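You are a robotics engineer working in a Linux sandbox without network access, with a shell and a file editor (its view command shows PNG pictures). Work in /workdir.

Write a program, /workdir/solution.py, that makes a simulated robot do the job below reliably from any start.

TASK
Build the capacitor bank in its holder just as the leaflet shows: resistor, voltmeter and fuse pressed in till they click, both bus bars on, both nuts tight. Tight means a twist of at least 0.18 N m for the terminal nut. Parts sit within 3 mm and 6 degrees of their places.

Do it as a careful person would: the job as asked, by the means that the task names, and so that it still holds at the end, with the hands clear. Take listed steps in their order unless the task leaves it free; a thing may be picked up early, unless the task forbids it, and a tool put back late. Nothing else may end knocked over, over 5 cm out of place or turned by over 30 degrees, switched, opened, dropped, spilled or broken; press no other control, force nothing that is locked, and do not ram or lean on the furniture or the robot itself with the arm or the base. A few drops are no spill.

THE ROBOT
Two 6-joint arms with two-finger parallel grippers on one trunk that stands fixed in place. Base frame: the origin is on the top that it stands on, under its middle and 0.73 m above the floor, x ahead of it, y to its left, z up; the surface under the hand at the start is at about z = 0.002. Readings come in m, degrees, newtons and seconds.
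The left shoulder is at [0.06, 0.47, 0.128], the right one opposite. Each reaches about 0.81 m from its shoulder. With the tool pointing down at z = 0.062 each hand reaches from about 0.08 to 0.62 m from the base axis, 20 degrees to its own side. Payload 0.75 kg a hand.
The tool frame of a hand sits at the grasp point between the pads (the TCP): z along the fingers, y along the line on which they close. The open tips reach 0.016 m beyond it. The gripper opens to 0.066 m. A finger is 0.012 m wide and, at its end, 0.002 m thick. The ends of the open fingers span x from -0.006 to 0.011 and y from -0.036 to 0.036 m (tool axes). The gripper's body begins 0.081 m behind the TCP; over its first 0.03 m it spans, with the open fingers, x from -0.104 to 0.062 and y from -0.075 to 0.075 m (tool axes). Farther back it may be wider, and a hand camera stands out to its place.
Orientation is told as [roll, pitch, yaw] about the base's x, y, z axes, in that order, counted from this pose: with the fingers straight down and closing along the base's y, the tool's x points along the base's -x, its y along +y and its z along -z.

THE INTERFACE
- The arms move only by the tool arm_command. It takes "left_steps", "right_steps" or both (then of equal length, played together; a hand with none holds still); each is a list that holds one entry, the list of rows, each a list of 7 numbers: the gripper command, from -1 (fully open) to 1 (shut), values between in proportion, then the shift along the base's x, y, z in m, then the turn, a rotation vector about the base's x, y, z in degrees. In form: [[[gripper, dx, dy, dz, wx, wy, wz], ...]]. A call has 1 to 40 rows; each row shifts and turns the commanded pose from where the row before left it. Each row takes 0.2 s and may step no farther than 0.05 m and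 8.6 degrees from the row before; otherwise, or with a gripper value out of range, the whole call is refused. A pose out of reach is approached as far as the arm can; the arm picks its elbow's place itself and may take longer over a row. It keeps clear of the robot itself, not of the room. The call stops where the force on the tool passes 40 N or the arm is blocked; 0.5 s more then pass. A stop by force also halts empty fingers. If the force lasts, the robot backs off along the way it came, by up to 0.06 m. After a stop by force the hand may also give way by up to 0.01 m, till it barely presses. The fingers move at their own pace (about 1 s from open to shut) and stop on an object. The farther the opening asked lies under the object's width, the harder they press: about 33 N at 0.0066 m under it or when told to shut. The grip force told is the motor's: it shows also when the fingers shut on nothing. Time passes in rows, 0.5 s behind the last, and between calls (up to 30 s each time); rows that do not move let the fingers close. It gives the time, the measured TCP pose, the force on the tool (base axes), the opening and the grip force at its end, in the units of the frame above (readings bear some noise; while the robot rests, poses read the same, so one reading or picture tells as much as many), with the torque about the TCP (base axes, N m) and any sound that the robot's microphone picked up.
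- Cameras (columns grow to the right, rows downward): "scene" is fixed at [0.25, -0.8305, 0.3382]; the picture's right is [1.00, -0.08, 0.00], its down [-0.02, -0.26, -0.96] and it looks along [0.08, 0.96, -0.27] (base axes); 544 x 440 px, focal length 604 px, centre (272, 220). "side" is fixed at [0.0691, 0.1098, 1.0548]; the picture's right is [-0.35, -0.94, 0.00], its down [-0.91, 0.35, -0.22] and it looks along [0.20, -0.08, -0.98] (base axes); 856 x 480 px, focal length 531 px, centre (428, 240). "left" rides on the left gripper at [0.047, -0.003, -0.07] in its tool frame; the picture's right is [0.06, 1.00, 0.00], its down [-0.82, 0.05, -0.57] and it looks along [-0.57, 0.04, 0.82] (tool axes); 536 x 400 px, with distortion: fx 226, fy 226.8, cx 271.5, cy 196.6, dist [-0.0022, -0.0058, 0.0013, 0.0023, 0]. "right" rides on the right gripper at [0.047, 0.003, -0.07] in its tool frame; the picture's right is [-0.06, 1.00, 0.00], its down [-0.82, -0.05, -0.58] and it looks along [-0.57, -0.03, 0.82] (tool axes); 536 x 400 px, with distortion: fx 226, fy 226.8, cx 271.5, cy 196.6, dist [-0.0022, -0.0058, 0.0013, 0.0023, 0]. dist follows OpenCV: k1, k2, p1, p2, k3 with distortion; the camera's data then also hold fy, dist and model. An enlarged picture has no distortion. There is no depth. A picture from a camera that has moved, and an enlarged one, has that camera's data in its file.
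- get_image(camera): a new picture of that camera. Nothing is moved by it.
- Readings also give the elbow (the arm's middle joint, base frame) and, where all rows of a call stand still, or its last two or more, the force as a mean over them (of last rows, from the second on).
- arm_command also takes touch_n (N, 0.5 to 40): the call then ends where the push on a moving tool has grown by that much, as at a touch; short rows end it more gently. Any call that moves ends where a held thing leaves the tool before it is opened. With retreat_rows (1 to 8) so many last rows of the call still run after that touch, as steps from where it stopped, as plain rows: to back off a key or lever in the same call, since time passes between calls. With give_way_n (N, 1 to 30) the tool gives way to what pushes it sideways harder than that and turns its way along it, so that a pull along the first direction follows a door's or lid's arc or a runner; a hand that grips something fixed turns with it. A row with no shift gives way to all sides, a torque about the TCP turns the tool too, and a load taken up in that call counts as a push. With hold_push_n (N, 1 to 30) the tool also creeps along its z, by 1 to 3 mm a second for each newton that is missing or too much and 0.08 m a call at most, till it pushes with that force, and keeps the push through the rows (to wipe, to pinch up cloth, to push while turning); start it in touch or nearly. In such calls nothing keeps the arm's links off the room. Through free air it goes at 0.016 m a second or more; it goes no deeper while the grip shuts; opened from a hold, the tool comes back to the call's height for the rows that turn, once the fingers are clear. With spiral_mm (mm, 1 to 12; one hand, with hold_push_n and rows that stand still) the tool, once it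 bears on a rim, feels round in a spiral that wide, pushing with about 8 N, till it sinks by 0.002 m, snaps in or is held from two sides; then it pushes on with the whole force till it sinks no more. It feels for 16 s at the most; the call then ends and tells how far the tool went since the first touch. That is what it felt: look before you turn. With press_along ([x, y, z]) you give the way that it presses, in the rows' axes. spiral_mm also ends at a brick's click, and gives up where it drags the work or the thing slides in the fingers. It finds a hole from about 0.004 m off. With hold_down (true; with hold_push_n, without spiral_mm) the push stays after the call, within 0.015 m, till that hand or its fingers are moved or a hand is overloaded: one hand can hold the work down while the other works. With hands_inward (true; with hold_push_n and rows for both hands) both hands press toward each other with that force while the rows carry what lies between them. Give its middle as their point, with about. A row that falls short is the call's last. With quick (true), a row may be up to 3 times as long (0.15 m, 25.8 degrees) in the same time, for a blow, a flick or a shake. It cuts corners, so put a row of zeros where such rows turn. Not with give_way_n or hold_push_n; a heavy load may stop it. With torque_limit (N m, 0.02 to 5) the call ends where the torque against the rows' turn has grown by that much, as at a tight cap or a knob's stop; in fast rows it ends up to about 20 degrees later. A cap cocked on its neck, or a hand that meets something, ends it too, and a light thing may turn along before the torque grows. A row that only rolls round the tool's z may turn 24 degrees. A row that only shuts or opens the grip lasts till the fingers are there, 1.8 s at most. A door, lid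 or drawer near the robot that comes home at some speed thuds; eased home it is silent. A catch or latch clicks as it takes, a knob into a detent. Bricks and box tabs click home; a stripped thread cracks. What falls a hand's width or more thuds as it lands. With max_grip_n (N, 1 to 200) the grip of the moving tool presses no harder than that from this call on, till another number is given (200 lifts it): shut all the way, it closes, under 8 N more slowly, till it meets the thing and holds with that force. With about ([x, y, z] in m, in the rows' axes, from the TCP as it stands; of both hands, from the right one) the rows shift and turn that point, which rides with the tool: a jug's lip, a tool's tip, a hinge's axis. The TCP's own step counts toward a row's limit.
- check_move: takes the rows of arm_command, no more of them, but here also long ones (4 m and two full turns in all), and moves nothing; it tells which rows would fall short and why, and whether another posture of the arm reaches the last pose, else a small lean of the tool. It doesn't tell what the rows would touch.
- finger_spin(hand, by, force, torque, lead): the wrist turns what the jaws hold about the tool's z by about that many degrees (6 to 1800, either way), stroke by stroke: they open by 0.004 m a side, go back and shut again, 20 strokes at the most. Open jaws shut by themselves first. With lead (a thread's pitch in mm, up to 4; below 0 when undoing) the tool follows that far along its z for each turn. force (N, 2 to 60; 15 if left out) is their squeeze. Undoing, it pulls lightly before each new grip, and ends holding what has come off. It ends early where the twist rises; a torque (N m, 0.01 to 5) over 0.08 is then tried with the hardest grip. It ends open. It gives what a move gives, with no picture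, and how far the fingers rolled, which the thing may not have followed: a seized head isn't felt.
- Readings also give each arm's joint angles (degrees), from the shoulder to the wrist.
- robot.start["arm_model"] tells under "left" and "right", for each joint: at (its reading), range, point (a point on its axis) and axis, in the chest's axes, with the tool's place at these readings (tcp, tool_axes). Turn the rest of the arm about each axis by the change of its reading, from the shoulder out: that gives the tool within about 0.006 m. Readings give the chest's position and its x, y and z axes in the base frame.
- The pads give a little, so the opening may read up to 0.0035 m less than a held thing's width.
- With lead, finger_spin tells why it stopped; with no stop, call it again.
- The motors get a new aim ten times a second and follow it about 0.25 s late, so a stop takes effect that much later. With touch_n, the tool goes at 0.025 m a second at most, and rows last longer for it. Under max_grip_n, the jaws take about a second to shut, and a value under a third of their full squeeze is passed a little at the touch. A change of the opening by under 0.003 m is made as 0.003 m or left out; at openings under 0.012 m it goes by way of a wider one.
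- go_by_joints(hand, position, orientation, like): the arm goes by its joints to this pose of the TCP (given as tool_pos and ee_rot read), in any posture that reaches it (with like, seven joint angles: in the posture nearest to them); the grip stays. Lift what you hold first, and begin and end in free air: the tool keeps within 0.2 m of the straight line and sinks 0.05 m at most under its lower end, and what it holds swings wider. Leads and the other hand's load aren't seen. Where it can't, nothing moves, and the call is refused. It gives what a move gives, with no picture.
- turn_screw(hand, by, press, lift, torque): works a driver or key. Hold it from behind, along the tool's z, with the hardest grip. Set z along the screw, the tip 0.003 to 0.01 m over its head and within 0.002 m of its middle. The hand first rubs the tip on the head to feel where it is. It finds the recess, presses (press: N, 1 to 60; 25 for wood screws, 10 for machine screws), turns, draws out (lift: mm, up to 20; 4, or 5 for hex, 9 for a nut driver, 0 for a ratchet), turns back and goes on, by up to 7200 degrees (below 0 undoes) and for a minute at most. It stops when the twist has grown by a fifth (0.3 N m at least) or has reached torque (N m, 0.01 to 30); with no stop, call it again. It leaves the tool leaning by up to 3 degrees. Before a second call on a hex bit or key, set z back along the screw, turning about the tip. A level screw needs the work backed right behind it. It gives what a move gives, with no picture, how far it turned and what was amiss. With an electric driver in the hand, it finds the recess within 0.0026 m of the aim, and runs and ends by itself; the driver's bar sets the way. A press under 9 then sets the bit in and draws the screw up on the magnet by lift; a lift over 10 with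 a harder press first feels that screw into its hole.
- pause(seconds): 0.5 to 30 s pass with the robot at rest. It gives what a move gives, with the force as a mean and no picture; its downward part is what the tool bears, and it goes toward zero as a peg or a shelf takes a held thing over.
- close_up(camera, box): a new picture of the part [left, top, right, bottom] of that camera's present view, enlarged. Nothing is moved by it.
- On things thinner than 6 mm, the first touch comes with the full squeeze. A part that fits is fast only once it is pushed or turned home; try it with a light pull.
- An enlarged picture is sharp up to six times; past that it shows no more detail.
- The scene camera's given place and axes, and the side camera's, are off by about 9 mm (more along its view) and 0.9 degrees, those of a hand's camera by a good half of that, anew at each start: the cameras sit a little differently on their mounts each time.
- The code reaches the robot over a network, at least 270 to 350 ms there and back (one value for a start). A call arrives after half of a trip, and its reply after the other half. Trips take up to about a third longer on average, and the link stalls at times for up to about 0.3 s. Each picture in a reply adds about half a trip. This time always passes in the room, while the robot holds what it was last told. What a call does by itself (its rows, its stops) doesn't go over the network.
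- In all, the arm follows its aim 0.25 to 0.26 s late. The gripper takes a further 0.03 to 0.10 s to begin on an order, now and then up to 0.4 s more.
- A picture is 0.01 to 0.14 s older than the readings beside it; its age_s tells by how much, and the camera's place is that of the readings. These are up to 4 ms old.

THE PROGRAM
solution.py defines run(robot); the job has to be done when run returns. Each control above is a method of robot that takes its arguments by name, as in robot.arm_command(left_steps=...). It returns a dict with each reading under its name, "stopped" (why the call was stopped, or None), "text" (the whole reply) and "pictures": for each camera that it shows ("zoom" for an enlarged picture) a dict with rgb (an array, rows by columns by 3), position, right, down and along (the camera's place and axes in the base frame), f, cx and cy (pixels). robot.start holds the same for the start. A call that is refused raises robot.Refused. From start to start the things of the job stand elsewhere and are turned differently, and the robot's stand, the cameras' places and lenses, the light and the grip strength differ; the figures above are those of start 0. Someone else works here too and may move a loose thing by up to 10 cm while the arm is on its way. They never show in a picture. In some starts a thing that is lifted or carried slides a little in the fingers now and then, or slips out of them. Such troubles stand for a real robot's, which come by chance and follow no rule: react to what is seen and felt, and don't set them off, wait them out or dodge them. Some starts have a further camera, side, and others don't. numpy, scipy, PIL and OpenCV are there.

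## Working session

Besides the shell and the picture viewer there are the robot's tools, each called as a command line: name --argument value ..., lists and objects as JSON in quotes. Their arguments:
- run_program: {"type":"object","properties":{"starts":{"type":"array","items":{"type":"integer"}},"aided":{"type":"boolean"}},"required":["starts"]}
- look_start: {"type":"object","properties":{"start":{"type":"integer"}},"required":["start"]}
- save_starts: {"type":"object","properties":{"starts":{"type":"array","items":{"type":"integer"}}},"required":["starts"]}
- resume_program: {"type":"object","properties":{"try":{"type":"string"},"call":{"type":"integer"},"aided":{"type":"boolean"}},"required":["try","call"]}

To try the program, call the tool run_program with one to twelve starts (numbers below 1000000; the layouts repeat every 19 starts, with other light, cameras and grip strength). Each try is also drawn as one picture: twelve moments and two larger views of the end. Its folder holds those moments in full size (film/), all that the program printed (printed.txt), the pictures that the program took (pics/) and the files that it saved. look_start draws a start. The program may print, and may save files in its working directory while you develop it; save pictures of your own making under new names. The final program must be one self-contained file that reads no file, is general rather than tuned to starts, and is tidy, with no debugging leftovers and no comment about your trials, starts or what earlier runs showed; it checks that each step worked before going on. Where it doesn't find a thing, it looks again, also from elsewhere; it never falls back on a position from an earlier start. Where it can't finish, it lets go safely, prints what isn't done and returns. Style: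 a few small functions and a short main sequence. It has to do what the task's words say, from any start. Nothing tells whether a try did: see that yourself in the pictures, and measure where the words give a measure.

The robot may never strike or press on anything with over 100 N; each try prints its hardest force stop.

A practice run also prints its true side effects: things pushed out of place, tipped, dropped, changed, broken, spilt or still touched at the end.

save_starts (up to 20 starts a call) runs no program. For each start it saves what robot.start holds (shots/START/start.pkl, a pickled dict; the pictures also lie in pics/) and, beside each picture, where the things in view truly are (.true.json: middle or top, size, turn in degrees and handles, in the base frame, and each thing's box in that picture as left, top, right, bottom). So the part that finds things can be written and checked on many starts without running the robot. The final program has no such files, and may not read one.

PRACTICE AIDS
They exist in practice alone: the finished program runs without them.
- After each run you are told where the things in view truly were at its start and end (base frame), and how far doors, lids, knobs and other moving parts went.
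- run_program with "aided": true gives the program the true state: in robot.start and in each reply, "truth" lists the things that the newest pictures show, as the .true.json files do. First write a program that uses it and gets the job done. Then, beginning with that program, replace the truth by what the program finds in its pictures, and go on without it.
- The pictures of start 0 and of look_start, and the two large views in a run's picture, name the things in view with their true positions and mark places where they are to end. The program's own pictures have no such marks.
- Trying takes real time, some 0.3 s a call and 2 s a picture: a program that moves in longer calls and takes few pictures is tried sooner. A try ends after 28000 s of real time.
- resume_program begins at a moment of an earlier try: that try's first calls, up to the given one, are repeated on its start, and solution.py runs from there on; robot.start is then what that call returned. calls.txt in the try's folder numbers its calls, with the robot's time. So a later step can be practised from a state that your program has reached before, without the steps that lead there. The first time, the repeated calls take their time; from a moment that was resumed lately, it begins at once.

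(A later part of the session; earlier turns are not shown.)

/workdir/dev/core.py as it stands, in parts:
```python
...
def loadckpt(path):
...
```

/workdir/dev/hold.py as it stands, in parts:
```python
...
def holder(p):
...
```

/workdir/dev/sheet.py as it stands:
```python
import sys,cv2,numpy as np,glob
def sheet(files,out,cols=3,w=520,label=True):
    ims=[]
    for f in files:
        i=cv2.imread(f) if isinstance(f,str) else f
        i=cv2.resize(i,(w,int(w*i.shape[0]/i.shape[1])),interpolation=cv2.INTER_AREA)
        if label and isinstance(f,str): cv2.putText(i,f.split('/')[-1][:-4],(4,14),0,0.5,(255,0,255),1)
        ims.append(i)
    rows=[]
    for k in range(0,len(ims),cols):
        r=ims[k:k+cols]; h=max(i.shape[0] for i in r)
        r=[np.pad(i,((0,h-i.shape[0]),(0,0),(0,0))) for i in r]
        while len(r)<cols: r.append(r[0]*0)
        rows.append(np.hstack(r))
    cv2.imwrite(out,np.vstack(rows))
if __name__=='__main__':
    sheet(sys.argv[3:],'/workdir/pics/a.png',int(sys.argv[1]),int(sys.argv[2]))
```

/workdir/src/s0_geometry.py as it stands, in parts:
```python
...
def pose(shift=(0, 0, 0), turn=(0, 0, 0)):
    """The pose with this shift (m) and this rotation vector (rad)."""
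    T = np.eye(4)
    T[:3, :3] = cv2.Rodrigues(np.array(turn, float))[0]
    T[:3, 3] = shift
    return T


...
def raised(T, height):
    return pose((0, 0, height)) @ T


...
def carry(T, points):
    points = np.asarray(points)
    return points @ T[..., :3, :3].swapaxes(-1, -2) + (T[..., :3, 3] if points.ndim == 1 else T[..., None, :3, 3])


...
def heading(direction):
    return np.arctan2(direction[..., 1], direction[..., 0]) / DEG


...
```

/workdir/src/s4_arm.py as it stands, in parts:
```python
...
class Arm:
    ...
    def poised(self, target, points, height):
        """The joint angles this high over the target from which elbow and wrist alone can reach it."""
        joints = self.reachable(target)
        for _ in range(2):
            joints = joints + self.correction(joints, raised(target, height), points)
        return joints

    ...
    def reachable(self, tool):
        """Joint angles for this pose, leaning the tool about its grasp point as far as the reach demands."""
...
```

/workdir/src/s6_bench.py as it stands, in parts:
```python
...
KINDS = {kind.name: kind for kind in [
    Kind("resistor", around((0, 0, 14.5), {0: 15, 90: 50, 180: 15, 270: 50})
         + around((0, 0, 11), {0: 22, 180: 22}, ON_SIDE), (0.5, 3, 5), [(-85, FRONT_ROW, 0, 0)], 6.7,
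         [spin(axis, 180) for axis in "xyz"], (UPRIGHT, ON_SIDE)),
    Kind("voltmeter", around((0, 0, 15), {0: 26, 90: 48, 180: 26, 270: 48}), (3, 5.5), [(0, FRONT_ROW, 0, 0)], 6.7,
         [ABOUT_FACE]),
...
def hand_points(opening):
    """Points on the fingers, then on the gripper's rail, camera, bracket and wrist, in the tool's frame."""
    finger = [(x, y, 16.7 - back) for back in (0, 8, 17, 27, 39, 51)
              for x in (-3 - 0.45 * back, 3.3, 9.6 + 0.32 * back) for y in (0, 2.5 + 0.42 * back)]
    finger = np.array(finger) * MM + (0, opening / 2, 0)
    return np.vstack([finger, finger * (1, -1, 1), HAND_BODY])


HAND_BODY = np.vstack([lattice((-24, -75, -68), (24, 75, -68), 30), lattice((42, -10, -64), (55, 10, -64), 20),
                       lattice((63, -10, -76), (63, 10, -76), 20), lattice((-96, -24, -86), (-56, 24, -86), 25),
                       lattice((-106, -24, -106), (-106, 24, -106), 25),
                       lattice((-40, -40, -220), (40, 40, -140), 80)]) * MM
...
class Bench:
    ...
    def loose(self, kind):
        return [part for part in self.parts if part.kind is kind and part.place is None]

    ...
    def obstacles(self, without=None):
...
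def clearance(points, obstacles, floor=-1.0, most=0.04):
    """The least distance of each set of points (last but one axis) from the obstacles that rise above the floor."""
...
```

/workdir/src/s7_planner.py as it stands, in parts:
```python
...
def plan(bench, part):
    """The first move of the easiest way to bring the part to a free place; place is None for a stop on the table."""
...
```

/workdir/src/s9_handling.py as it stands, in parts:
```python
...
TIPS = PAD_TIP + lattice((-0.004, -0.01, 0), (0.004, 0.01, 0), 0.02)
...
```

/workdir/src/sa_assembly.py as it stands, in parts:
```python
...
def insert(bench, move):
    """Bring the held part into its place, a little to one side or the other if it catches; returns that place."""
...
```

```bash
cd /workdir; grep  "GLIMPSES\|EXAMINE\|MISSING" runs/024_start109/log.txt | head -60 | cut -c1-200; f=runs/024_start109/fits; python3 dev/sheet.py 3 536 $f/285_fuse.jpg $f/293_fuse.jpg $(ls runs/024_start109/pics/*zoom*.png | sed -n '19p;22,24p')
```

```text
[ 44  104.4] GLIMPSES res:1.47(0.45,0.11) fus:1.24(0.19,-0.17) fus:1.18(0.21,-0.06) fus:1.21(0.22,-0.00) can:1.38(0.44,0.27) can:1.45(0.44,0.27) can:1.54(0.15,0.37) can:1.41(0.33,0.37) can:1.24(0.18,0
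[ 46  111.2] GLIMPSES res:1.28(0.45,0.11) fus:1.20(0.24,0.04) fus:0.95(0.22,-0.03) fus:0.98(0.23,0.12) can:1.41(0.44,0.27) can:1.64(0.33,0.37) can:1.34(0.33,0.37) bla:1.63(0.25,0.21) red:1.43(0.22,-0.
[ 48  118.0] GLIMPSES res:1.36(0.45,0.11) vol:1.76(0.48,-0.18) fus:0.96(0.51,0.02) fus:1.14(0.60,-0.18) can:1.39(0.44,0.26) red:1.09(0.51,0.04) red:0.99(0.51,0.16) nut:1.80(0.46,-0.05) nut:1.05(0.48,-
[ 51  129.7] GLIMPSES res:1.77(0.47,0.10) vol:1.42(0.48,-0.18) fus:1.01(0.33,-0.27) fus:1.20(0.59,-0.10) fus:1.00(0.45,-0.27) red:1.09(0.51,0.00) red:1.07(0.51,0.12) red:1.04(0.44,-0.27) nut:1.81(0.42
[ 53  136.6] GLIMPSES vol:1.53(0.48,-0.18) fus:1.19(0.24,0.04) fus:1.02(0.23,-0.02) fus:0.97(0.19,-0.20) red:1.74(0.22,-0.07) red:0.91(0.24,0.04) nut:1.06(0.47,-0.19) nut:1.23(0.32,-0.32)
[ 55  143.6] GLIMPSES vol:1.63(0.48,-0.18) vol:0.95(0.34,-0.33) fus:1.39(0.23,0.04) fus:1.37(0.22,-0.02) fus:1.15(0.19,-0.19) bla:1.73(0.25,0.22) red:1.73(0.22,-0.07) nut:1.08(0.47,-0.17) nut:1.03(0.4
[ 57  151.2] EXAMINE red bar [214.8 -71.7  15.2] -> [214.1 -72.2  15.1] 80 [ 0. -0.  1.] (array([224., -69.,  16.]), [(-100.0, 0)])
[ 60  160.2] EXAMINE black bar [246.4 215.6  14.1] -> [245.9 214.7  14.8] -100 [-0.  0.  1.] (array([255., 216.,  16.]), [(80.0, 0)])
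[ 62  164.2] EXAMINE can [324.2 372.5  35.9] -> [325.3 370.9  37. ] -100 [-0.  0.  1.] (array([333., 372.,  37.]), [(-99.0, 0)])
[ 64  167.7] EXAMINE can [156.2 368.6  35.9] -> [157.5 366.5  36.6] 21 [0. 0. 1.] (array([165., 368.,  35.]), [(22.0, 0)])
[ 66  171.6] EXAMINE can [436.  265.1  37.5] -> [438.4 262.3  37.9] -70 [ 0. -0.  1.] (array([446., 265.,  37.]), [(-70.0, 0)])
[ 68  174.9] EXAMINE resistor [460.2 105.9   9.1] -> [460.9 103.9  11.1] 58 [ 0.  1. -0.] (array([470., 106.,  10.]), [(58.0, 90)])
[ 70  182.2] EXAMINE voltmeter [ 480.1 -179.    15.1] -> [ 477.5 -179.2   15.6] -87 [-0. -0.  1.] (array([ 488., -177.,   14.]), [(-86.0, 0)])
[ 72  186.3] EXAMINE nut [455.4 -49.6  10.7] -> [454.3 -50.2  13.2] 0 [-0. -0.  1.] (array([464., -48.,  11.]), [(144.0, 0)])
[ 74  189.5] EXAMINE nut [ 424.9 -176.2   11.8] -> [ 421.6 -175.    12.1] 0 [ 0. -0.  1.] (array([ 432., -174.,   11.]), [(-61.0, 0)])
[ 76  193.9] EXAMINE can [172.6 150.8  36.4] -> [172.  152.4  34.1] -69 [0. 0. 1.] (array([181., 153.,  35.]), [(-69.0, 0)])
[ 76  193.9] EXAMINE fuse [593.1 -85.9   8.1] -> NO
[ 76  193.9] EXAMINE fuse [ 598.9 -165.1   12.5] -> NO
[ 79  202.0] EXAMINE fuse [ 342.7 -266.1    9.6] -> NO
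[ 81  205.9] EXAMINE fuse [ 431.6 -265.7    9.4] -> NO
[ 83  210.9] EXAMINE fuse [510.7  31.3   8.7] -> NO
[ 86  219.9] GLIMPSES fus:1.25(0.43,0.63) fus:1.02(0.60,-0.13) fus:1.15(0.60,-0.15)
[ 88  223.9] GLIMPSES fus:1.30(0.51,0.19)
[ 90  227.2] GLIMPSES fus:1.41(0.35,-0.31) fus:1.42(0.35,-0.31)
[ 92  231.7] GLIMPSES fus:1.36(0.51,0.23) fus:1.09(0.51,0.26)
[ 95  236.9] GLIMPSES fus:1.18(0.26,-0.62) fus:1.63(0.32,-0.32) fus:1.05(0.26,-0.57)
[ 97  241.4] GLIMPSES fus:1.72(0.34,-0.31) fus:1.29(0.25,-0.31)
[ 99  244.7] GLIMPSES fus:1.32(0.35,-0.32) fus:1.10(0.40,-0.38)
[101  248.6] GLIMPSES fus:1.01(0.51,-0.58) fus:1.03(0.33,-0.27) fus:1.24(0.51,0.09)
[103  254.5] EXAMINE fuse [ 330.4 -316.    10.9] -> NO
[106  264.4] EXAMINE fuse [510.  218.9   8.9] -> NO
[108  267.6] EXAMINE fuse [509.7 178.3   9.5] -> NO
[111  276.3] EXAMINE fuse [ 257.5 -324.9    8.1] -> NO
[111  276.3] EXAMINE fuse [426.5 619.4  11.5] -> NO
[113  282.0] EXAMINE fuse [513.   78.    7.9] -> NO
[115  290.3] EXAMINE fuse [ 261.4 -605.4    8. ] -> NO
[115  290.3] EXAMINE fuse [ 595.8 -129.3    9.5] -> NO
[117  294.7] EXAMINE fuse [ 404.6 -377.8   19. ] -> NO
[120  304.5] EXAMINE fuse [510.3 273.5  10.3] -> NO
[123  311.2] EXAMINE fuse [ 261.9 -572.4   16.7] -> NO
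[125  315.4] EXAMINE fuse [ 347.2 -268.9    9.7] -> NO
[127  319.6] EXAMINE fuse [ 521.  -575.2    9.6] -> NO
[130  331.4] GLIMPSES fus:1.38(0.35,-0.31) fus:1.31(0.32,-0.33) fus:1.28(0.26,-0.31)
[132  334.6] GLIMPSES fus:1.59(0.09,-0.06)
[134  338.2] GLIMPSES fus:1.63(0.09,-0.05) fus:1.24(0.51,0.26)
[136  343.5] GLIMPSES fus:1.26(0.33,-0.30) fus:1.39(0.31,-0.32) fus:1.06(0.60,-0.17)
[138  346.7] GLIMPSES fus:1.18(0.60,-0.20) fus:1.19(0.59,-0.13) fus:1.20(0.60,-0.11)
[140  350.2] GLIMPSES fus:1.09(0.51,0.09) fus:1.11(0.51,0.14) fus:1.06(0.29,0.40)
[143  360.0] GLIMPSES fus:1.67(0.09,-0.06)
[145  363.3] GLIMPSES fus:1.73(0.10,-0.06)
[147  367.0] GLIMPSES fus:1.49(0.32,-0.33) fus:1.78(0.26,-0.32) fus:1.72(0.10,-0.06)
[149  372.2] GLIMPSES fus:1.09(0.61,-0.10)
[151  375.6] GLIMPSES fus:1.05(0.10,-0.07)
[153  379.0] GLIMPSES fus:1.78(0.33,-0.33) fus:0.98(0.24,-0.45)
[155  382.7] EXAMINE fuse [ 330.6 -328.6   17. ] -> NO
[157  385.8] EXAMINE fuse [ 257.2 -324.9   16.8] -> [ 259.  -323.6   12.1] 119 [ 0.  -0.1  1. ] (array([ 87., -51.,   9.]), [(163.0, 90)])
[157  385.8] MISSING []
[164  407.8] GLIMPSES 
[166  412.5] GLIMPSES res:1.26(0.46,0.19)
[168  417.2] EXAMINE resistor [467.5 181.5  10.7] -> [467.3 182.7  13.4] 61 [-0.   1.   0.1] (array([477., 184.,  10.]), [(63.0, 90)])
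```

View /workdir/pics/a.png

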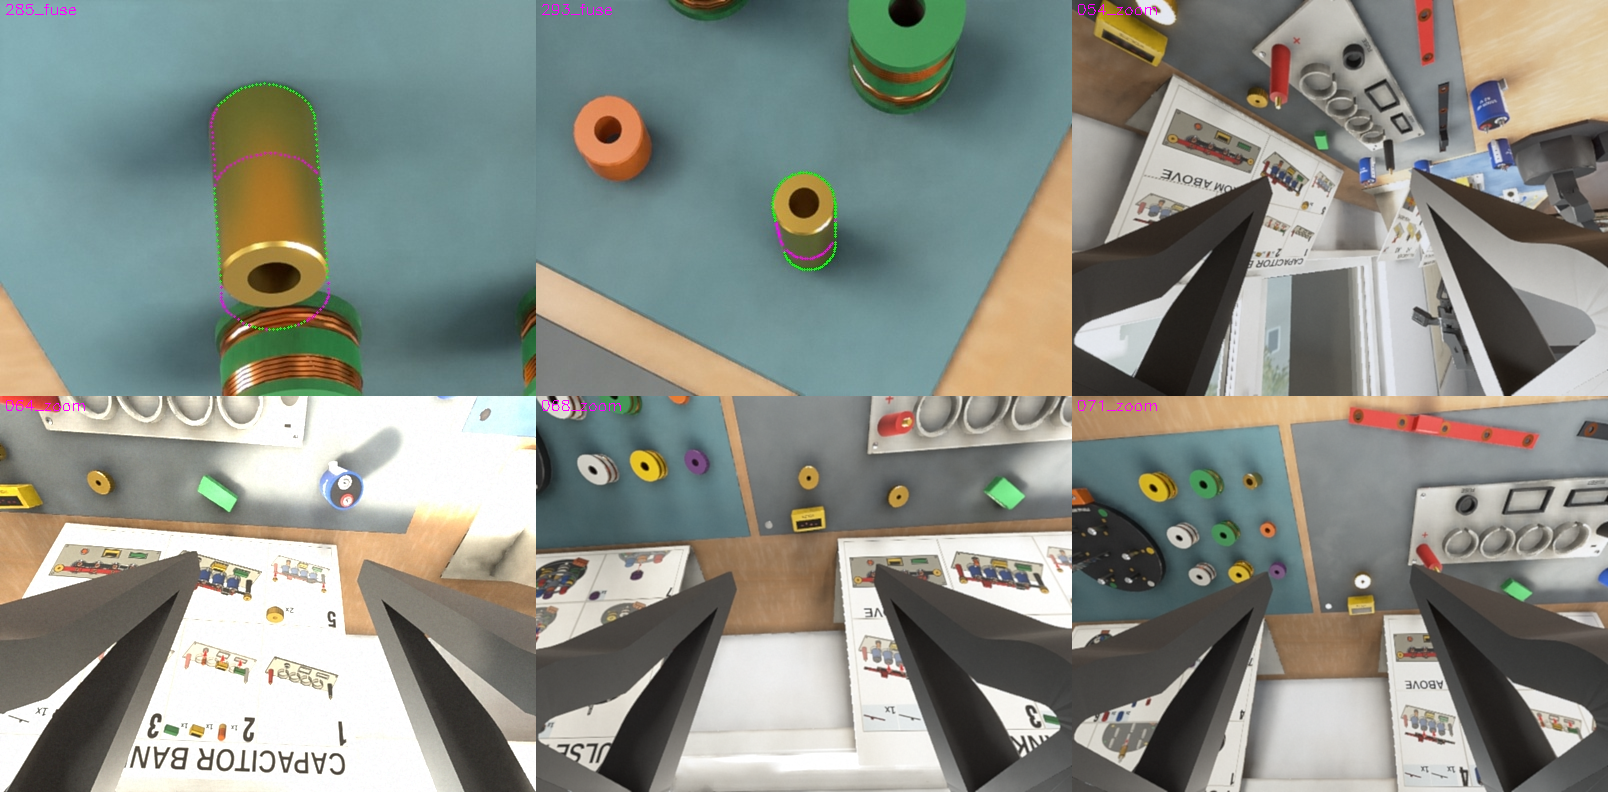

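```bash
cd /workdir; grep "MOVE fuse\|TROUBLE\|RESULT\|EXAMINE fuse\|look_at fuse\|opening 0" runs/024_start104/log.txt | sed -n '/MOVE fuse/,$p' | head -32 | cut -c1-190; echo; grep "MOVE fuse\|TROUBLE\|RESULT\|EXAMINE fuse\|look_at fuse\|TRUTH fuse" runs/024_start106/log.txt | sed -n '/MOVE fuse/,$p' | head -50 | cut -c1-190
```

```text
[214  451.4] MOVE fuse cost 9.7 right lean 10>10 width 18 from [468.2 -73.8  14.3] to [221.1 -92.   10. ] place None
[216  458.6]   fit look_at fuse share 0.78 moved [-0.5  0.1  0.9  0.1  0.6 -0. ] at [455.2 -81.6  14.4]
[218  460.8]   fit look_at fuse share 0.77 moved [-0.1 -0.1 -0.1  0.2 -0.  -0. ] at [455.2 -81.8  14.3]
[223  468.8]     opening 0 -> 16.6 force 32.8 tool moved [ 1.1 -0.2  1.7  0.  -0.   0. ]
[238  491.4]   fit look_at fuse share 0.84 moved [-4.8  1.  -0.1  0.9 -0.5 -0.9] at [219.9 -94.2  13. ]
[238  491.4] RESULT [-2.6  3.   0.   0.5 -0.4  0.1] (array([ 239., -102.,   11.]), [(-121.0, 90)]) goal [ 235. -100.   10.]
[238  491.4] MOVE fuse cost 7.4 right lean 50>-40 width 18 from [ 233.7 -102.3   12.9] to [ 245. -100.    1.] place None
[240  503.0]   fit look_at fuse share 0.74 moved [ 0.2  0.1  1.6  0.8  1.  -0.1] at [221.4 -94.9  13.1]
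[242  505.2]   fit look_at fuse share 0.60 moved [ 0.  -1.3 -1.8 -0.1  0.  -0. ] at [219.8 -93.9  11.8]
[254  526.0]     opening 0 -> 0.0 force 25.9 tool moved [ 0.5 -0.2  0.1  0.   0.1 -0.2]
[254  526.0] TROUBLE Lost('the fingers missed the fuse') hand [ 246.8 -113.7   42.7] opening 0.0 truth (array([ 239., -102.,   11.]), [(-121.0, 90)])
[262  544.6] EXAMINE fuse [ 234.2 -102.4   11. ] -> [ 233.9 -103.    12.4] -30 [-0.  1.  0.] (array([ 239., -102.,   11.]), [(-121.0, 90)])
[262  544.6] MOVE fuse cost 7.4 right lean 50>-40 width 18 from [ 233.9 -103.    12.4] to [ 245. -100.    1.] place None
[264  552.1]   fit look_at fuse share 0.76 moved [ 0.8  1.1  1.3  1.2  0.3 -0. ] at [221.5 -95.1  13.5]
[266  554.4]   fit look_at fuse share 0.60 moved [ 0.2 -1.6 -1.9  0.  -0.4 -0.1] at [219.8 -94.   11.9]
[278  578.6]     opening 0 -> 0.0 force 25.7 tool moved [ 0.4 -0.2  0.2  0.2  0.   0.1]
[278  578.6] TROUBLE Lost('the fingers missed the fuse') hand [ 245.1 -114.9   46.9] opening 0.0 truth (array([ 239., -102.,   11.]), [(-121.0, 90)])
[286  597.5] EXAMINE fuse [ 234.  -101.9   10.4] -> [ 234.3 -103.2   12.6] -30 [-0.  1.  0.] (array([ 239., -102.,   11.]), [(-121.0, 90)])
[286  597.5] MOVE fuse cost 7.4 right lean 50>-40 width 18 from [ 234.3 -103.2   12.6] to [ 245. -100.    1.] place None
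[288  604.6]   fit look_at fuse share 0.78 moved [0.7 0.9 1.  1.1 0.6 0. ] at [221.6 -95.1  13.5]
[290  606.8]   fit look_at fuse share 0.58 moved [ 0.1 -1.5 -1.9  0.1 -0.4 -0. ] at [219.9 -94.1  12. ]
[302  627.5]     opening 0 -> 0.0 force 26.4 tool moved [ 0.8 -0.1  0.2  0.1  0.3  0.2]
[302  627.5] TROUBLE Lost('the fingers missed the fuse') hand [ 247.1 -113.4   44.2] opening 0.0 truth (array([ 239., -102.,   11.]), [(-121.0, 90)])
[310  646.3] EXAMINE fuse [ 234.4 -102.7   11.3] -> [ 234.3 -103.3   12.3] -29 [-0.  1.  0.] (array([ 239., -102.,   11.]), [(-121.0, 90)])
[310  646.3] MOVE fuse cost 7.5 right lean 50>-40 width 18 from [ 234.3 -103.3   12.3] to [ 245. -100.    1.] place None
[312  653.5]   fit look_at fuse share 0.77 moved [ 0.8  1.1  0.6  1.2  0.4 -0.1] at [221.3 -95.   13.4]
[314  655.7]   fit look_at fuse share 0.60 moved [ 0.2 -1.7 -1.8 -0.  -0.4  0.1] at [219.8 -94.   11.7]
[326  679.5]     opening 0 -> 0.0 force 25.8 tool moved [0.6 0.7 0.8 0.2 0.  0.1]
[326  679.5] TROUBLE Lost('the fingers missed the fuse') hand [ 246.1 -114.7   46.5] opening 0.0 truth (array([ 239., -102.,   11.]), [(-121.0, 90)])
[334  698.5] EXAMINE fuse [ 234.1 -101.9   11.3] -> [ 234.  -102.9   12.6] -30 [-0.  1.  0.] (array([ 239., -102.,   11.]), [(-121.0, 90)])
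[334  698.5] MOVE fuse cost 7.3 right lean 50>-40 width 18 from [ 234.  -102.9   12.6] to [ 245. -100.    1.] place None
[336  705.9]   fit look_at fuse share 0.79 moved [0.6 0.9 1.  1.4 0.5 0. ] at [221.3 -95.   13.4]

[214  473.3] MOVE fuse cost 8.5 right lean 1>0 width 18 from [ 245.4 -162.9   14. ] to [ 166.1 -132.    10. ] place None
[216  479.5]   fit look_at fuse share 0.54 moved [-1.   1.6  0.1 -0.  -0.9 -0. ] at [ 240.4 -178.1   15.5]
[218  481.6]   fit look_at fuse share 0.55 moved [ 0.4 -0.6 -0.3 -0.3 -0.1 -0. ] at [ 239.9 -178.1   14.9]
[223  489.6]       TRUTH fuse cartridge [ 247. -160.   11.] 159.0 90
[224  491.4]       TRUTH fuse cartridge [ 245. -163.   30.] 106.0 91
[228  499.9]       TRUTH fuse cartridge [ 180. -138.   21.] 65.0 90
[231  503.8]       TRUTH fuse cartridge [ 181. -138.   15.] 81.0 90
[232  505.3]       TRUTH fuse cartridge [ 180. -138.   12.] 50.0 90
[233  506.7]       TRUTH fuse cartridge [ 181. -138.    9.] -124.0 90
[235  509.6]       TRUTH fuse cartridge [ 181. -137.    9.] -110.0 90
[240  515.5]   fit look_at fuse share 0.17 moved [-1.2  2.1  2.8  0.2 -0.1 -3. ] at [ 168.6 -132.5   12.8]
[240  515.5] TROUBLE Lost('the fuse did not stay where it was put') hand [ 185.  -149.1   65.6] opening 0.0276 truth (array([ 180., -139.,    9.]), [(-120.0, 90)])
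[246  531.7] EXAMINE fuse [ 265.3 -430.    10.9] -> NO
[248  535.8] EXAMINE fuse [ 337.1 -417.3    9.7] -> NO
[250  539.8] EXAMINE fuse [ 395.5 -481.1   10.3] -> NO
[252  545.7] EXAMINE fuse [ 174.4 -144.6   10.2] -> NO
[268  580.6] EXAMINE fuse [ 327.8 -412.    16.5] -> NO
[270  585.6] EXAMINE fuse [ 262.3 -424.8    7.7] -> [ 264.2 -424.    11.3] 115 [ 0.  -0.1  1. ] (array([ 180., -139.,    9.]), [(-120.0, 90)])
[270  585.6] MOVE fuse cost 32.9 right lean -43>-40 width 18 from [ 264.2 -424.    11.3] to [ 245. -100.    1.] place None
[272  592.0]   fit look_at fuse share 0.63 moved [-1.1  0.2  0.6  0.9  1.9 -0. ] at [ 263.5 -424.6   -4.1]
[274  594.2]   fit look_at fuse share 0.56 moved [ 0.   0.4  0.1 -0.1 -0.   0. ] at [ 263.5 -424.2   -4. ]
[297  628.8]   fit look_at fuse share 0.02 moved [-0.9  2.1 -0.2 -1.8  0.8  0. ] at [244.4 -97.1  -4.4]
[297  628.8] TROUBLE Lost('the fuse did not stay where it was put') hand [245.3 -70.4  71.8] opening 0.0276 truth (array([ 180., -139.,    9.]), [(-120.0, 90)])
[303  642.5] EXAMINE fuse [ 338.7 -418.    10. ] -> NO
[305  646.9] EXAMINE fuse [ 173.7 -145.2   10. ] -> NO
[321  681.0] EXAMINE fuse [250.7 -96.5  10.4] -> NO
[323  686.3] EXAMINE fuse [ 328.1 -411.6   16.1] -> NO
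[325  691.1] EXAMINE fuse [ 163.4 -126.5    9.4] -> NO
[327  694.5] EXAMINE fuse [ 173.9 -149.6    9.2] -> NO
[327  694.5] EXAMINE fuse [442.6 518.7  11.1] -> NO
[329  700.6] EXAMINE fuse [ 261.3 -547.2    9.2] -> NO
[331  707.0] EXAMINE fuse [ 519.6 -167.8   10.2] -> NO
[331  707.0] EXAMINE fuse [438.2 498.6  15.8] -> NO
[333  711.8] EXAMINE fuse [ 423.5 -364.6   10. ] -> NO
[335  715.6] EXAMINE fuse [ 402.4 -479.     9.9] -> NO
[335  715.6] EXAMINE fuse [394.6 602.6  10.3] -> NO
[335  715.6] EXAMINE fuse [394.2 537.7  10. ] -> NO
[355  759.2] EXAMINE fuse [ 337.7 -418.     9.5] -> NO
[358  767.9] EXAMINE fuse [364.7 298.6   8.7] -> NO
[358  767.9] EXAMINE fuse [441.5 492.1   9.4] -> NO
[358  767.9] EXAMINE fuse [320.9 615.2  11.5] -> NO
[360  773.6] EXAMINE fuse [ 163.2 -131.1    9.1] -> NO
[363  783.8] EXAMINE fuse [ 439.6 -368.9    9.2] -> NO
[365  788.0] EXAMINE fuse [ 177.2 -150.     8.6] -> NO
[367  793.1] EXAMINE fuse [ 393.4 -484.6   10.9] -> NO
[369  796.3] EXAMINE fuse [ 260.1 -478.9   10.3] -> NO
[397  857.5] EXAMINE fuse [ 335.9 -425.6   17.5] -> NO
[399  862.1] EXAMINE fuse [243.  -98.6  10.9] -> [243.4 -89.8  11. ] -9 [-0.1  0.   1. ] (array([ 180., -139.,    9.]), [(-120.0, 90)])
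[399  862.1] MOVE fuse cost 1.6 right lean 3>0 width 18 from [243.4 -89.8  11. ] to [ 313.8 -128.1   10. ] place 0
[401  869.8]   fit look_at fuse share 0.08 moved [-1.1 -0.5  0.2 -0.7 -3.5 -0.1] at [241.5 -90.2  -4.8]
```

```bash
cd /workdir; sed -n '/^\[242 /,/^\[254 .*TROUBLE/p' runs/024_start104/log.txt | cut -c1-190; f=runs/024_start106/fits; python3 dev/sheet.py 3 536 $f/216_fuse.jpg $f/218_fuse.jpg $f/240_fuse.jpg $f/252_fuse.jpg $f/305_fuse.jpg runs/024_start104/fits/242_fuse.jpg
```

```text
[242  505.2]   fit look_at fuse share 0.60 moved [ 0.  -1.3 -1.8 -0.1  0.  -0. ] at [219.8 -93.9  11.8]
[243  507.3]    * arm_command stopped in row 3 (right hand): the force on the tool passed its limit at 56 N (the readings are from after the stop); the commanded pose is now the measured one
[244  508.3]    * arm_command None stops so far: 1, the hardest at 56 N
[245  512.4]    * arm_command None stops so far: 1, the hardest at 56 N
[245  512.4]     trim miss [11.6 -2.3  5.3] max 13.3 rot [ 9.5  4.8 -5.9] z 53.4 lag [1.8 1.1 4.6] F [-1.3  0.2  2.4] short 3.0
[246  514.5]    * arm_command None stops so far: 1, the hardest at 56 N
[246  514.5]     trim miss [ 2.7 -1.   0.3] max 4.9 rot [11.8  6.5 -7.4] z 49.4 lag [1.9 1.  5. ] F [2.5 0.9 2.5] short -0.6
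[247  515.9]    * arm_command None stops so far: 1, the hardest at 56 N
[247  515.9]     trim miss [ 0.9 -0.8  1. ] max 3.4 rot [12.4  6.3 -8. ] z 46.3 lag [1.9 0.9 4.9] F [ 0.6 -0.1  3.6] short 0.1
[248  517.4]    * arm_command None stops so far: 1, the hardest at 56 N
[248  517.4]     trim miss [ 1.  -1.3  1.2] max 3.8 rot [12.5  6.1 -7.9] z 43.5 lag [1.5 1.3 4.7] F [1.9 1.3 3.5] short 0.2
[249  518.8]    * arm_command None stops so far: 1, the hardest at 56 N
[249  518.8]     trim miss [-0.1 -1.5 -0.2] max 3.4 rot [12.6  6.  -8.8] z 39.3 lag [2.3 1.7 5.8] F [1.5 2.  1.4] short -1.2
[250  520.2]    * arm_command None stops so far: 1, the hardest at 56 N
[250  520.2]     trim miss [-0.  -1.4  0.9] max 3.4 rot [12.8  5.6 -9.5] z 36.1 lag [2.8 2.  6.1] F [3.7 1.8 0.8] short -0.3
[251  521.7]    * arm_command None stops so far: 1, the hardest at 56 N
[251  521.7]     trim miss [ 0.6 -1.4  0.3] max 3.8 rot [13.   4.6 -9.7] z 32.3 lag [2.7 2.2 7. ] F [ 3.1  0.5 -0.1] short -1.0
[252  523.1]    * arm_command None stops so far: 1, the hardest at 56 N
[252  523.1]     trim miss [ 0.1 -0.7  2. ] max 3.1 rot [ 13.8   4.2 -10.3] z 30.1 lag [3.3 1.8 6.4] F [3.3 1.9 1.4] short 0.6
[253  524.4]    * arm_command None stops so far: 1, the hardest at 56 N
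[253  524.4]     trim miss [ 1.2 -0.6  1.4] max 3.9 rot [ 13.6   3.7 -10.7] z 27.5 lag [2.6 1.2 6.5] F [ 2.4  2.2 -0.2] short -0.1
[254  526.0]    * arm_command None stops so far: 1, the hardest at 56 N
[254  526.0]     opening 0 -> 0.0 force 25.9 tool moved [ 0.5 -0.2  0.1  0.   0.1 -0.2]
[254  526.0] TROUBLE Lost('the fingers missed the fuse') hand [ 246.8 -113.7   42.7] opening 0.0 truth (array([ 239., -102.,   11.]), [(-121.0, 90)])
```

View /workdir/pics/a.png

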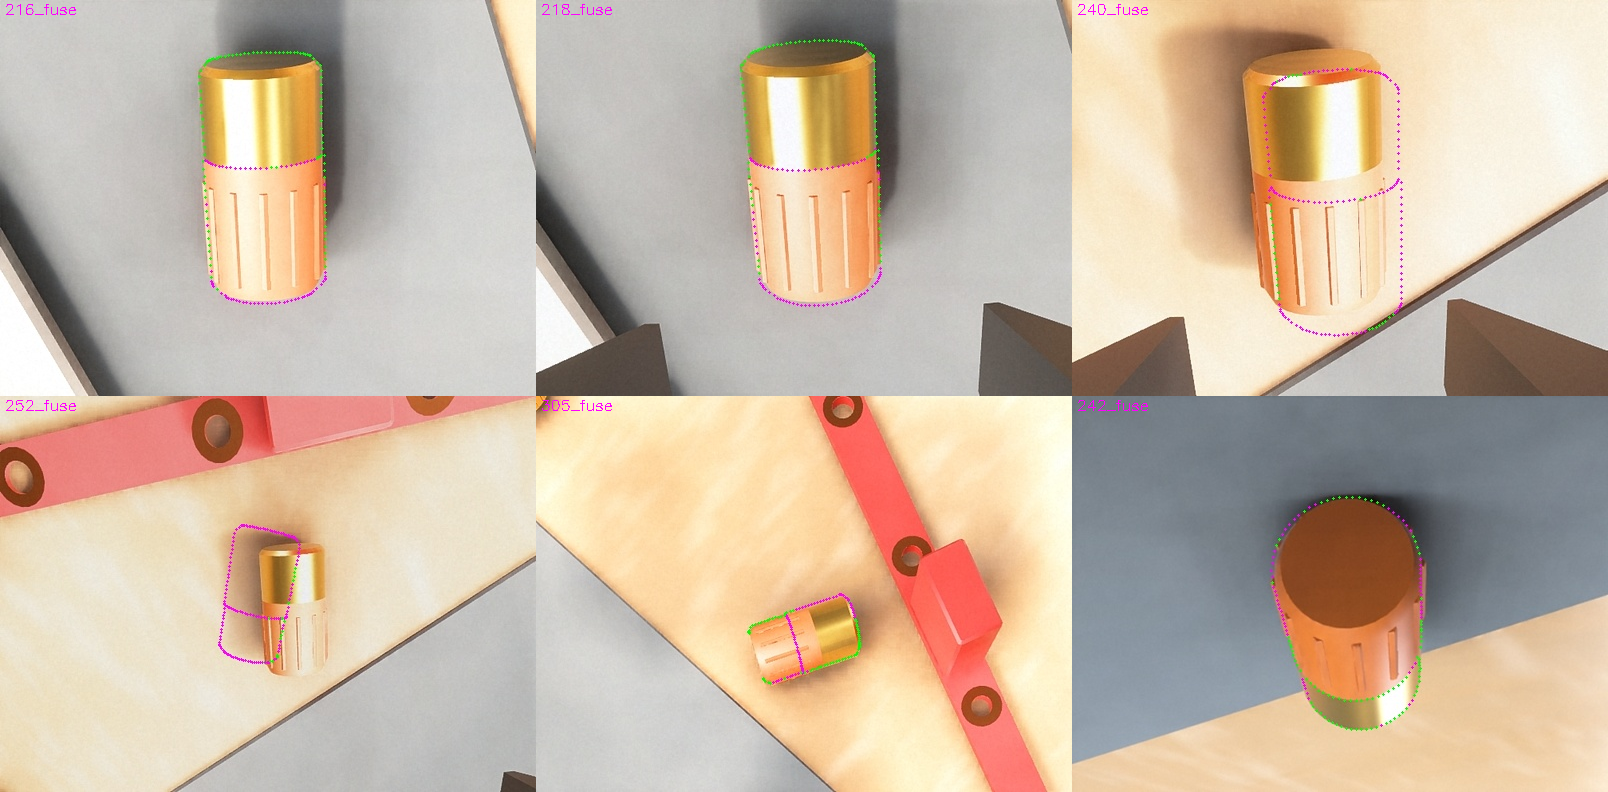

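```bash
cd /workdir; ls runs/024_start104/pics | head -5; ls runs/024_start104/pics | sed 's/.*_//' | sort | uniq -c; ls runs/024_start104/film; cat > /tmp/q.py <<'EOF'
import sys; sys.path.insert(0,'/workdir/dev')
from core import *
b=loadckpt('/workdir/runs/024_start104/ckpt/238.pkl')
for a in b.arms: print(a.name,a.offsets,a.joints)
print(b.holder[:3,3],heading(b.holder[:,0]))
p=b.loose(KINDS['fuse'])[0]; m=plan(b,p); arm=m.arm; T=p.pose@m.grasp
print(m.cost,T)
for h in (0.025,0.014,0.007,0):
    j=arm.reachable(raised(T,h)) if h>.02 else arm.poised(T,TIPS,h); print(h,j,j-arm.offsets)
pts=carry(T,hand_points(.034)); 
for q,l in zip(pts[-len(HAND_BODY):],HAND_BODY):
    c=clearance(q[None],b.obstacles(p),0,.1)
    if c<.03 or q[2]<.035: print(l*1000,q*1000,round(c*1000))
for p in b.parts: print(p.kind.name,p.middle*1000)
EOF
SRC='s?_*.py' python3 /tmp/q.py
```

```text
000_left.json
000_left.png
000_right.json
000_right.png
000_scene.json
      1 left.json
      1 left.png
      1 right.json
      1 right.png
      1 scene.json
      1 scene.png
      1 side.json
      1 side.png
    338 zoom.json
    338 zoom.png
00_0s.png
01_64s.png
02_116s.png
03_256s.png
04_398s.png
05_605s.png
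06_831s.png
07_1028s.png
08_1265s.png
09_1733s.png
10_2134s.png
11_2623s.png
left [ 1.65 -0.13  0.13 -3.1   3.14  2.86] [ -0.09 -18.02  95.08   0.04 102.54   0.24]
right [ 0.35 -0.35  0.39  0.06  0.4   1.76] [ 69.63  16.04 101.12 -10.81  63.65 104.66]
[ 0.37 -0.04  0.01] -89.44634168723375
7.423318171112663 [[ 0.55 -0.51 -0.66  0.25]
 [-0.32 -0.86  0.39 -0.11]
 [-0.77 -0.   -0.64  0.02]
 [ 0.    0.    0.    1.  ]]
0.025 [  41.6    27.72  101.32   48.71   77.5  -130.89] [  41.25   28.08  100.94   48.64   77.1  -132.65]
0.014 [  41.6    30.79   99.29   48.28   79.3  -131.3 ] [  41.25   31.14   98.9    48.22   78.9  -133.06]
0.007 [  41.6    30.79  100.57   48.77   77.24 -132.47] [  41.25   31.14  100.18   48.71   76.84 -134.23]
0 [  41.6    30.79  101.89   49.37   75.12 -133.71] [  41.25   31.14  101.5    49.31   74.72 -135.47]
[ 24. -75. -68.] [341.96 -78.94  49.29] 26
[ 24. -15. -68.] [ 311.6  -130.7    49.23] 27
[ 42. -10. -64.] [ 316.31 -139.23   32.8 ] 11
[ 42.  10. -64.] [ 306.19 -156.48   32.78] 22
[ 55. -10. -64.] [ 323.45 -143.41   22.77] 11
[ 55.  10. -64.] [ 313.33 -160.66   22.76] 13
[ 63. -10. -76.] [ 335.83 -150.67   24.25] 14
[ 63.  10. -76.] [ 325.71 -167.92   24.23] 14
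[  40.  -40. -140.] [ 380.91 -142.4    82.76] 23
red bar [ 487.66 -309.69   16.01]
black bar [280.18 182.33  13.87]
can [439.72 145.03  38.31]
can [222.55 356.78  36.92]
can [387.72 241.1   38.22]
can [138.65 189.84  34.76]
resistor [307.81  45.29  21.03]
voltmeter [308.63 -39.71  22.3 ]
fuse [ 233.67 -102.34   12.88]
nut [446.37   0.01  13.36]
nut [ 155.51 -161.28   10.74]
```

```bash
cd /workdir; python3 dev/sheet.py 2 800 runs/024_start104/film/05_605s.png runs/024_start104/film/06_831s.png
```

```text
(no output)
```

View /workdir/pics/a.png

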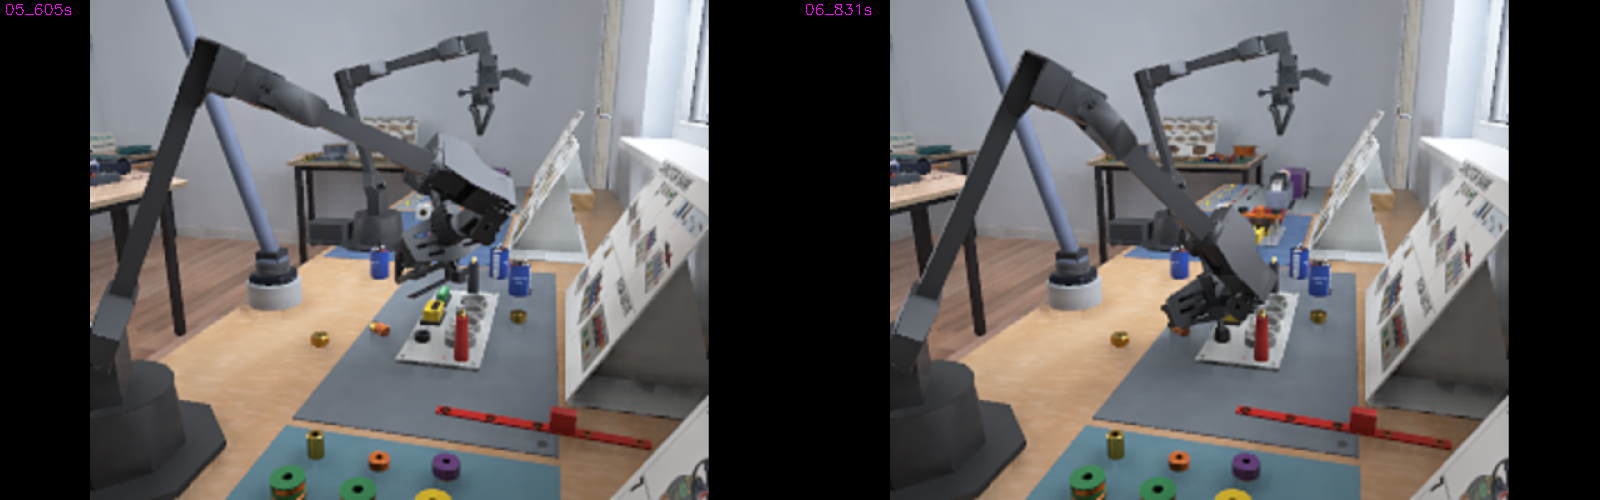

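```bash
cd /workdir; for s in 102 105 108 104; do echo == $s; grep -B7 "TROUBLE.*\(does not sit\|does not go\)" runs/024_start$s/log.txt | grep "TROUBLE\|pushed\|fit look" | grep -v "nut" | cut -c1-230; done; echo; grep "black" runs/024_start107/log.txt | grep -v "GLIM\|CHECK" | cut -c1-200
```

```text
== 102
[405  756.9]   pushed False [0.9 3.3]
[408  760.4]   fit look_at black bar share 0.59 moved [-1.9 -2.2  3.3 -0.8 -0.7 -1. ] at [352.1  86.3  79.6]
[408  760.4] TROUBLE Trouble('the black bar does not sit in its place') hand [353.3 100.1 147.9] opening 0.0222 truth (array([355.,  88.,  91.]), [(89.0, 24)])
== 105
[502  908.6]   pushed False [0.4 2.6]
[505  912.1]   fit look_at red bar share 0.72 moved [ 1.3  1.   2.1  2.1 -2.1 -0.1] at [379.7  33.5  78.1]
[505  912.1] TROUBLE Trouble('the red bar does not sit in its place') hand [375.6  14.6 146.1] opening 0.0222 truth (array([383.,  33.,  87.]), [(-90.0, 0)])
[593 1026.0]   pushed False [ 0.6 12. ]
[593 1026.0] TROUBLE Trouble('the red bar does not go into its place') hand [380.6   0.9 112. ] opening 0.0131 truth (array([383.,  27.,  96.]), [(-90.0, 1)])
[636 1084.1]   pushed False [1.4 1.5]
[639 1087.7]   fit look_at red bar share 0.76 moved [ 2.8  0.2  2.7  2.6 -1.4  0.2] at [380.2  33.9  77.6]
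[639 1087.7] TROUBLE Trouble('the red bar does not sit in its place') hand [378.3  13.9 150.2] opening 0.0222 truth (array([383.,  32.,  87.]), [(-90.0, 0)])
== 108
[444  799.8]   pushed False [1.1 2. ]
[447  803.2]   fit look_at red bar share 0.84 moved [-2.1  1.   1.5 -3.2  1.6  0.4] at [374.8  32.7  76.3]
[447  803.2] TROUBLE Trouble('the red bar does not sit in its place') hand [377.3   1.5 145.1] opening 0.0222 truth (array([382.,  34.,  87.]), [(-90.0, 0)])
[485  859.9]   pushed False [1.8 3.8]
[488  863.2]   fit look_at red bar share 0.66 moved [-0.7  0.6  4.1 -0.9 -3.7 -0. ] at [375.1  31.3  80.4]
[488  863.2] TROUBLE Trouble('the red bar does not sit in its place') hand [377.8   4.2 137. ] opening 0.0222 truth (array([383.,  33.,  87.]), [(-90.0, 0)])
== 104
[686 1330.8]   pushed False [0.7 2. ]
[689 1334.4]   fit look_at black bar share 0.61 moved [-0.3  0.   1.5  1.6  0.4 -0.1] at [356.  -11.8  74.9]
[689 1334.4] TROUBLE Trouble('the black bar does not sit in its place') hand [356.2  10.6 147.6] opening 0.0221 truth (array([362., -13.,  87.]), [(90.0, 0)])
[1160 2077.4]   pushed False [ 2.2 25.1]

[ 59  163.0]   fit examine black bar share 0.77 moved [ 0.   0.2 -0.3 -0.6  0.1  0.1] at [132.8 173.8  -0.8]
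[ 59  163.0] EXAMINE black bar [132.8 173.8  13.2] -> [132.2 174.2  12.7] 62 [-0.  -0.1  1. ] (array([118., 127.,  14.]), [(62.0, 0)])
[417  803.3] MOVE black bar cost 4.7 left lean -20>-20 width 12 from [132.2 174.2  12.7] to [225.  90.   1.] place None
[420  814.0]   fit look_at black bar share 0.76 moved [ 0.2  0.3 -0.3  4.6  0.3 -0. ] at [132.6 174.2  -1.1]
[422  816.4]   fit look_at black bar share 0.72 moved [-0.  -0.1 -0.6 -3.5 -1.6 -0. ] at [132.6 174.1  -1.7]
[427  825.3]       TRUTH black bus bar [116. 131.  34.] 62.0 1
[428  825.3]   fit check_hold black bar share 0.70 moved [ 0.2  0.3  0.1 -0.9  0.4 -0.3] at [131.4 178.3  19. ]
[430  832.9]   fit check_hold black bar share 0.70 moved [-0.2 -0.1  0.6 -0.3  0.3  0. ] at [225.5  89.5 107.6]
[430  832.9]   fit check_hold black bar share 0.59 moved [ 3.9  0.3  2.2 -0.5 -8.6  0.1] at [226.   90.7 104.5]
[430  832.9]   fit check_hold black bar share 0.47 moved [-1.3 -1.1  2.7 -0.5  4.1 -0.9] at [224.4  86.4 114.3]
[430  832.9]   fit check_hold black bar share 0.58 moved [ 1.   0.2  4.2 -0.3  2.8  0.4] at [226.   90.6 104.6]
[430  832.9]   fit check_hold black bar share 0.44 moved [ 2.3  1.4  0.7 -0.6 -0.8  1.4] at [227.2  94.9  96.7]
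[430  832.9]   fit check_hold black bar share 0.40 moved [-0.9 -0.1 -0.4  1.   1.9  0.1] at [225.5  87.6 104.8]
[431  836.6]       TRUTH black bus bar [237. 143.  31.] -90.0 3
[433  839.2]       TRUTH black bus bar [236. 145.  26.] -90.0 3
[434  840.6]       TRUTH black bus bar [236. 144.  23.] -90.0 2
[435  841.9]       TRUTH black bus bar [235. 145.  20.] -90.0 2
[436  843.4]       TRUTH black bus bar [235. 144.  16.] -90.0 2
[442  851.0]   fit look_at black bar share 0.62 moved [-0.4 -0.1  2.2 -2.7  2.1  0.5] at [224.6  89.7   3.3]
[442  851.0] MOVE black bar cost 0.4 left lean -3>0 width 12 from [225.2  89.4  16.8] to [351.8  87.4  73.3] place 0
[444  854.2]   fit look_at black bar share 0.69 moved [-0.3 -0.2 -0.1  2.5 -1.2 -0.4] at [224.4  89.9   3.1]
[446  856.5]   fit look_at black bar share 0.71 moved [-0.3  0.2  0.3 -2.2  0.5  0.1] at [224.6  90.2   3.4]
[451  865.1]       TRUTH black bus bar [234. 146.  36.] -90.0 3
[452  865.1]   fit check_hold black bar share 0.65 moved [ 0.1 -0.7 -0.9 -2.3 -0.3 -0.1] at [222.6  92.5  22.7]
[452  865.1]   fit check_hold black bar share 0.52 moved [ 3.6  0.3 -1.9 -2.4  1.   1.8] at [223.2  95.8  16.6]
[452  865.1]   fit check_hold black bar share 0.43 moved [-3.8 -1.5  0.5  0.3  1.6 -1.5] at [222.1  91.1  28.8]
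[452  865.1]   fit check_hold black bar share 0.61 moved [ 0.3 -0.5  5.3 -1.6 -1.  -0.2] at [222.7  92.3  21.8]
[452  865.1]   fit check_hold black bar share 0.48 moved [ 0.7  0.8  1.1 -0.1 -1.1  1.5] at [223.6  98.1  13.2]
[452  865.1]   fit check_hold black bar share 0.42 moved [-2.3 -0.3 -1.4  1.2  2.2 -1.5] at [222.9  89.4  20.2]
[454  868.7]   fit check_hold black bar share 0.56 moved [ 0.2  0.2 -0.3  1.2 -1.1  0. ] at [352.3  87.9 105.7]
[454  868.7]   fit check_hold black bar share 0.54 moved [ 3.7  1.3 -1.4 -2.   1.2  2.1] at [353.5  91.1  99.5]
[454  868.7]   fit check_hold black bar share 0.38 moved [-2.4 -0.5  0.  -0.6  0.6 -0.4] at [351.5  85.2 111. ]
[454  868.7]   fit check_hold black bar share 0.48 moved [0.1 0.6 2.3 0.4 2.3 0.5] at [352.9  88.1 101.3]
[454  868.7]   fit check_hold black bar share 0.36 moved [-0.6  1.4  2.2  2.6 -1.1  1.8] at [353.8  94.7  96.9]
[454  868.7]   fit check_hold black bar share 0.36 moved [-2.1 -0.1 -0.8  0.3 -0.5 -0.1] at [352.1  84.7 103.4]
[457  872.4]   fit check_hold black bar share 0.59 moved [-0.   0.1 -0.5  0.2  0.4  0.1] at [352.4  86.4 100.7]
[457  872.4]   fit check_hold black bar share 0.32 moved [ 0.3  0.7  0.2  0.6 -0.6  1.7] at [352.9  92.6  97.2]
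[457  872.4]   fit check_hold black bar share 0.26 moved [-1.7  0.2  1.  -0.3  0.2  0.3] at [352.6  82.6 107.3]
[457  872.4]   fit check_hold black bar share 0.56 moved [ 0.3  0.   5.9  0.4 -0.   0. ] at [352.4  86.3 100.1]
[457  872.4]   fit check_hold black bar share 0.33 moved [-0.4  1.3  2.   1.8 -0.1  1.8] at [353.6  93.3  92.1]
[457  872.4]   fit check_hold black bar share 0.38 moved [-2.3 -0.2 -0.7 -0.6  1.4 -0.1] at [352.1  83.2  98.5]
[471  891.5]   fit look_at black bar share 0.42 moved [-0.3 -0.2  1.6 -1.7  0.6  0.3] at [352.5  87.3  74.1]
```

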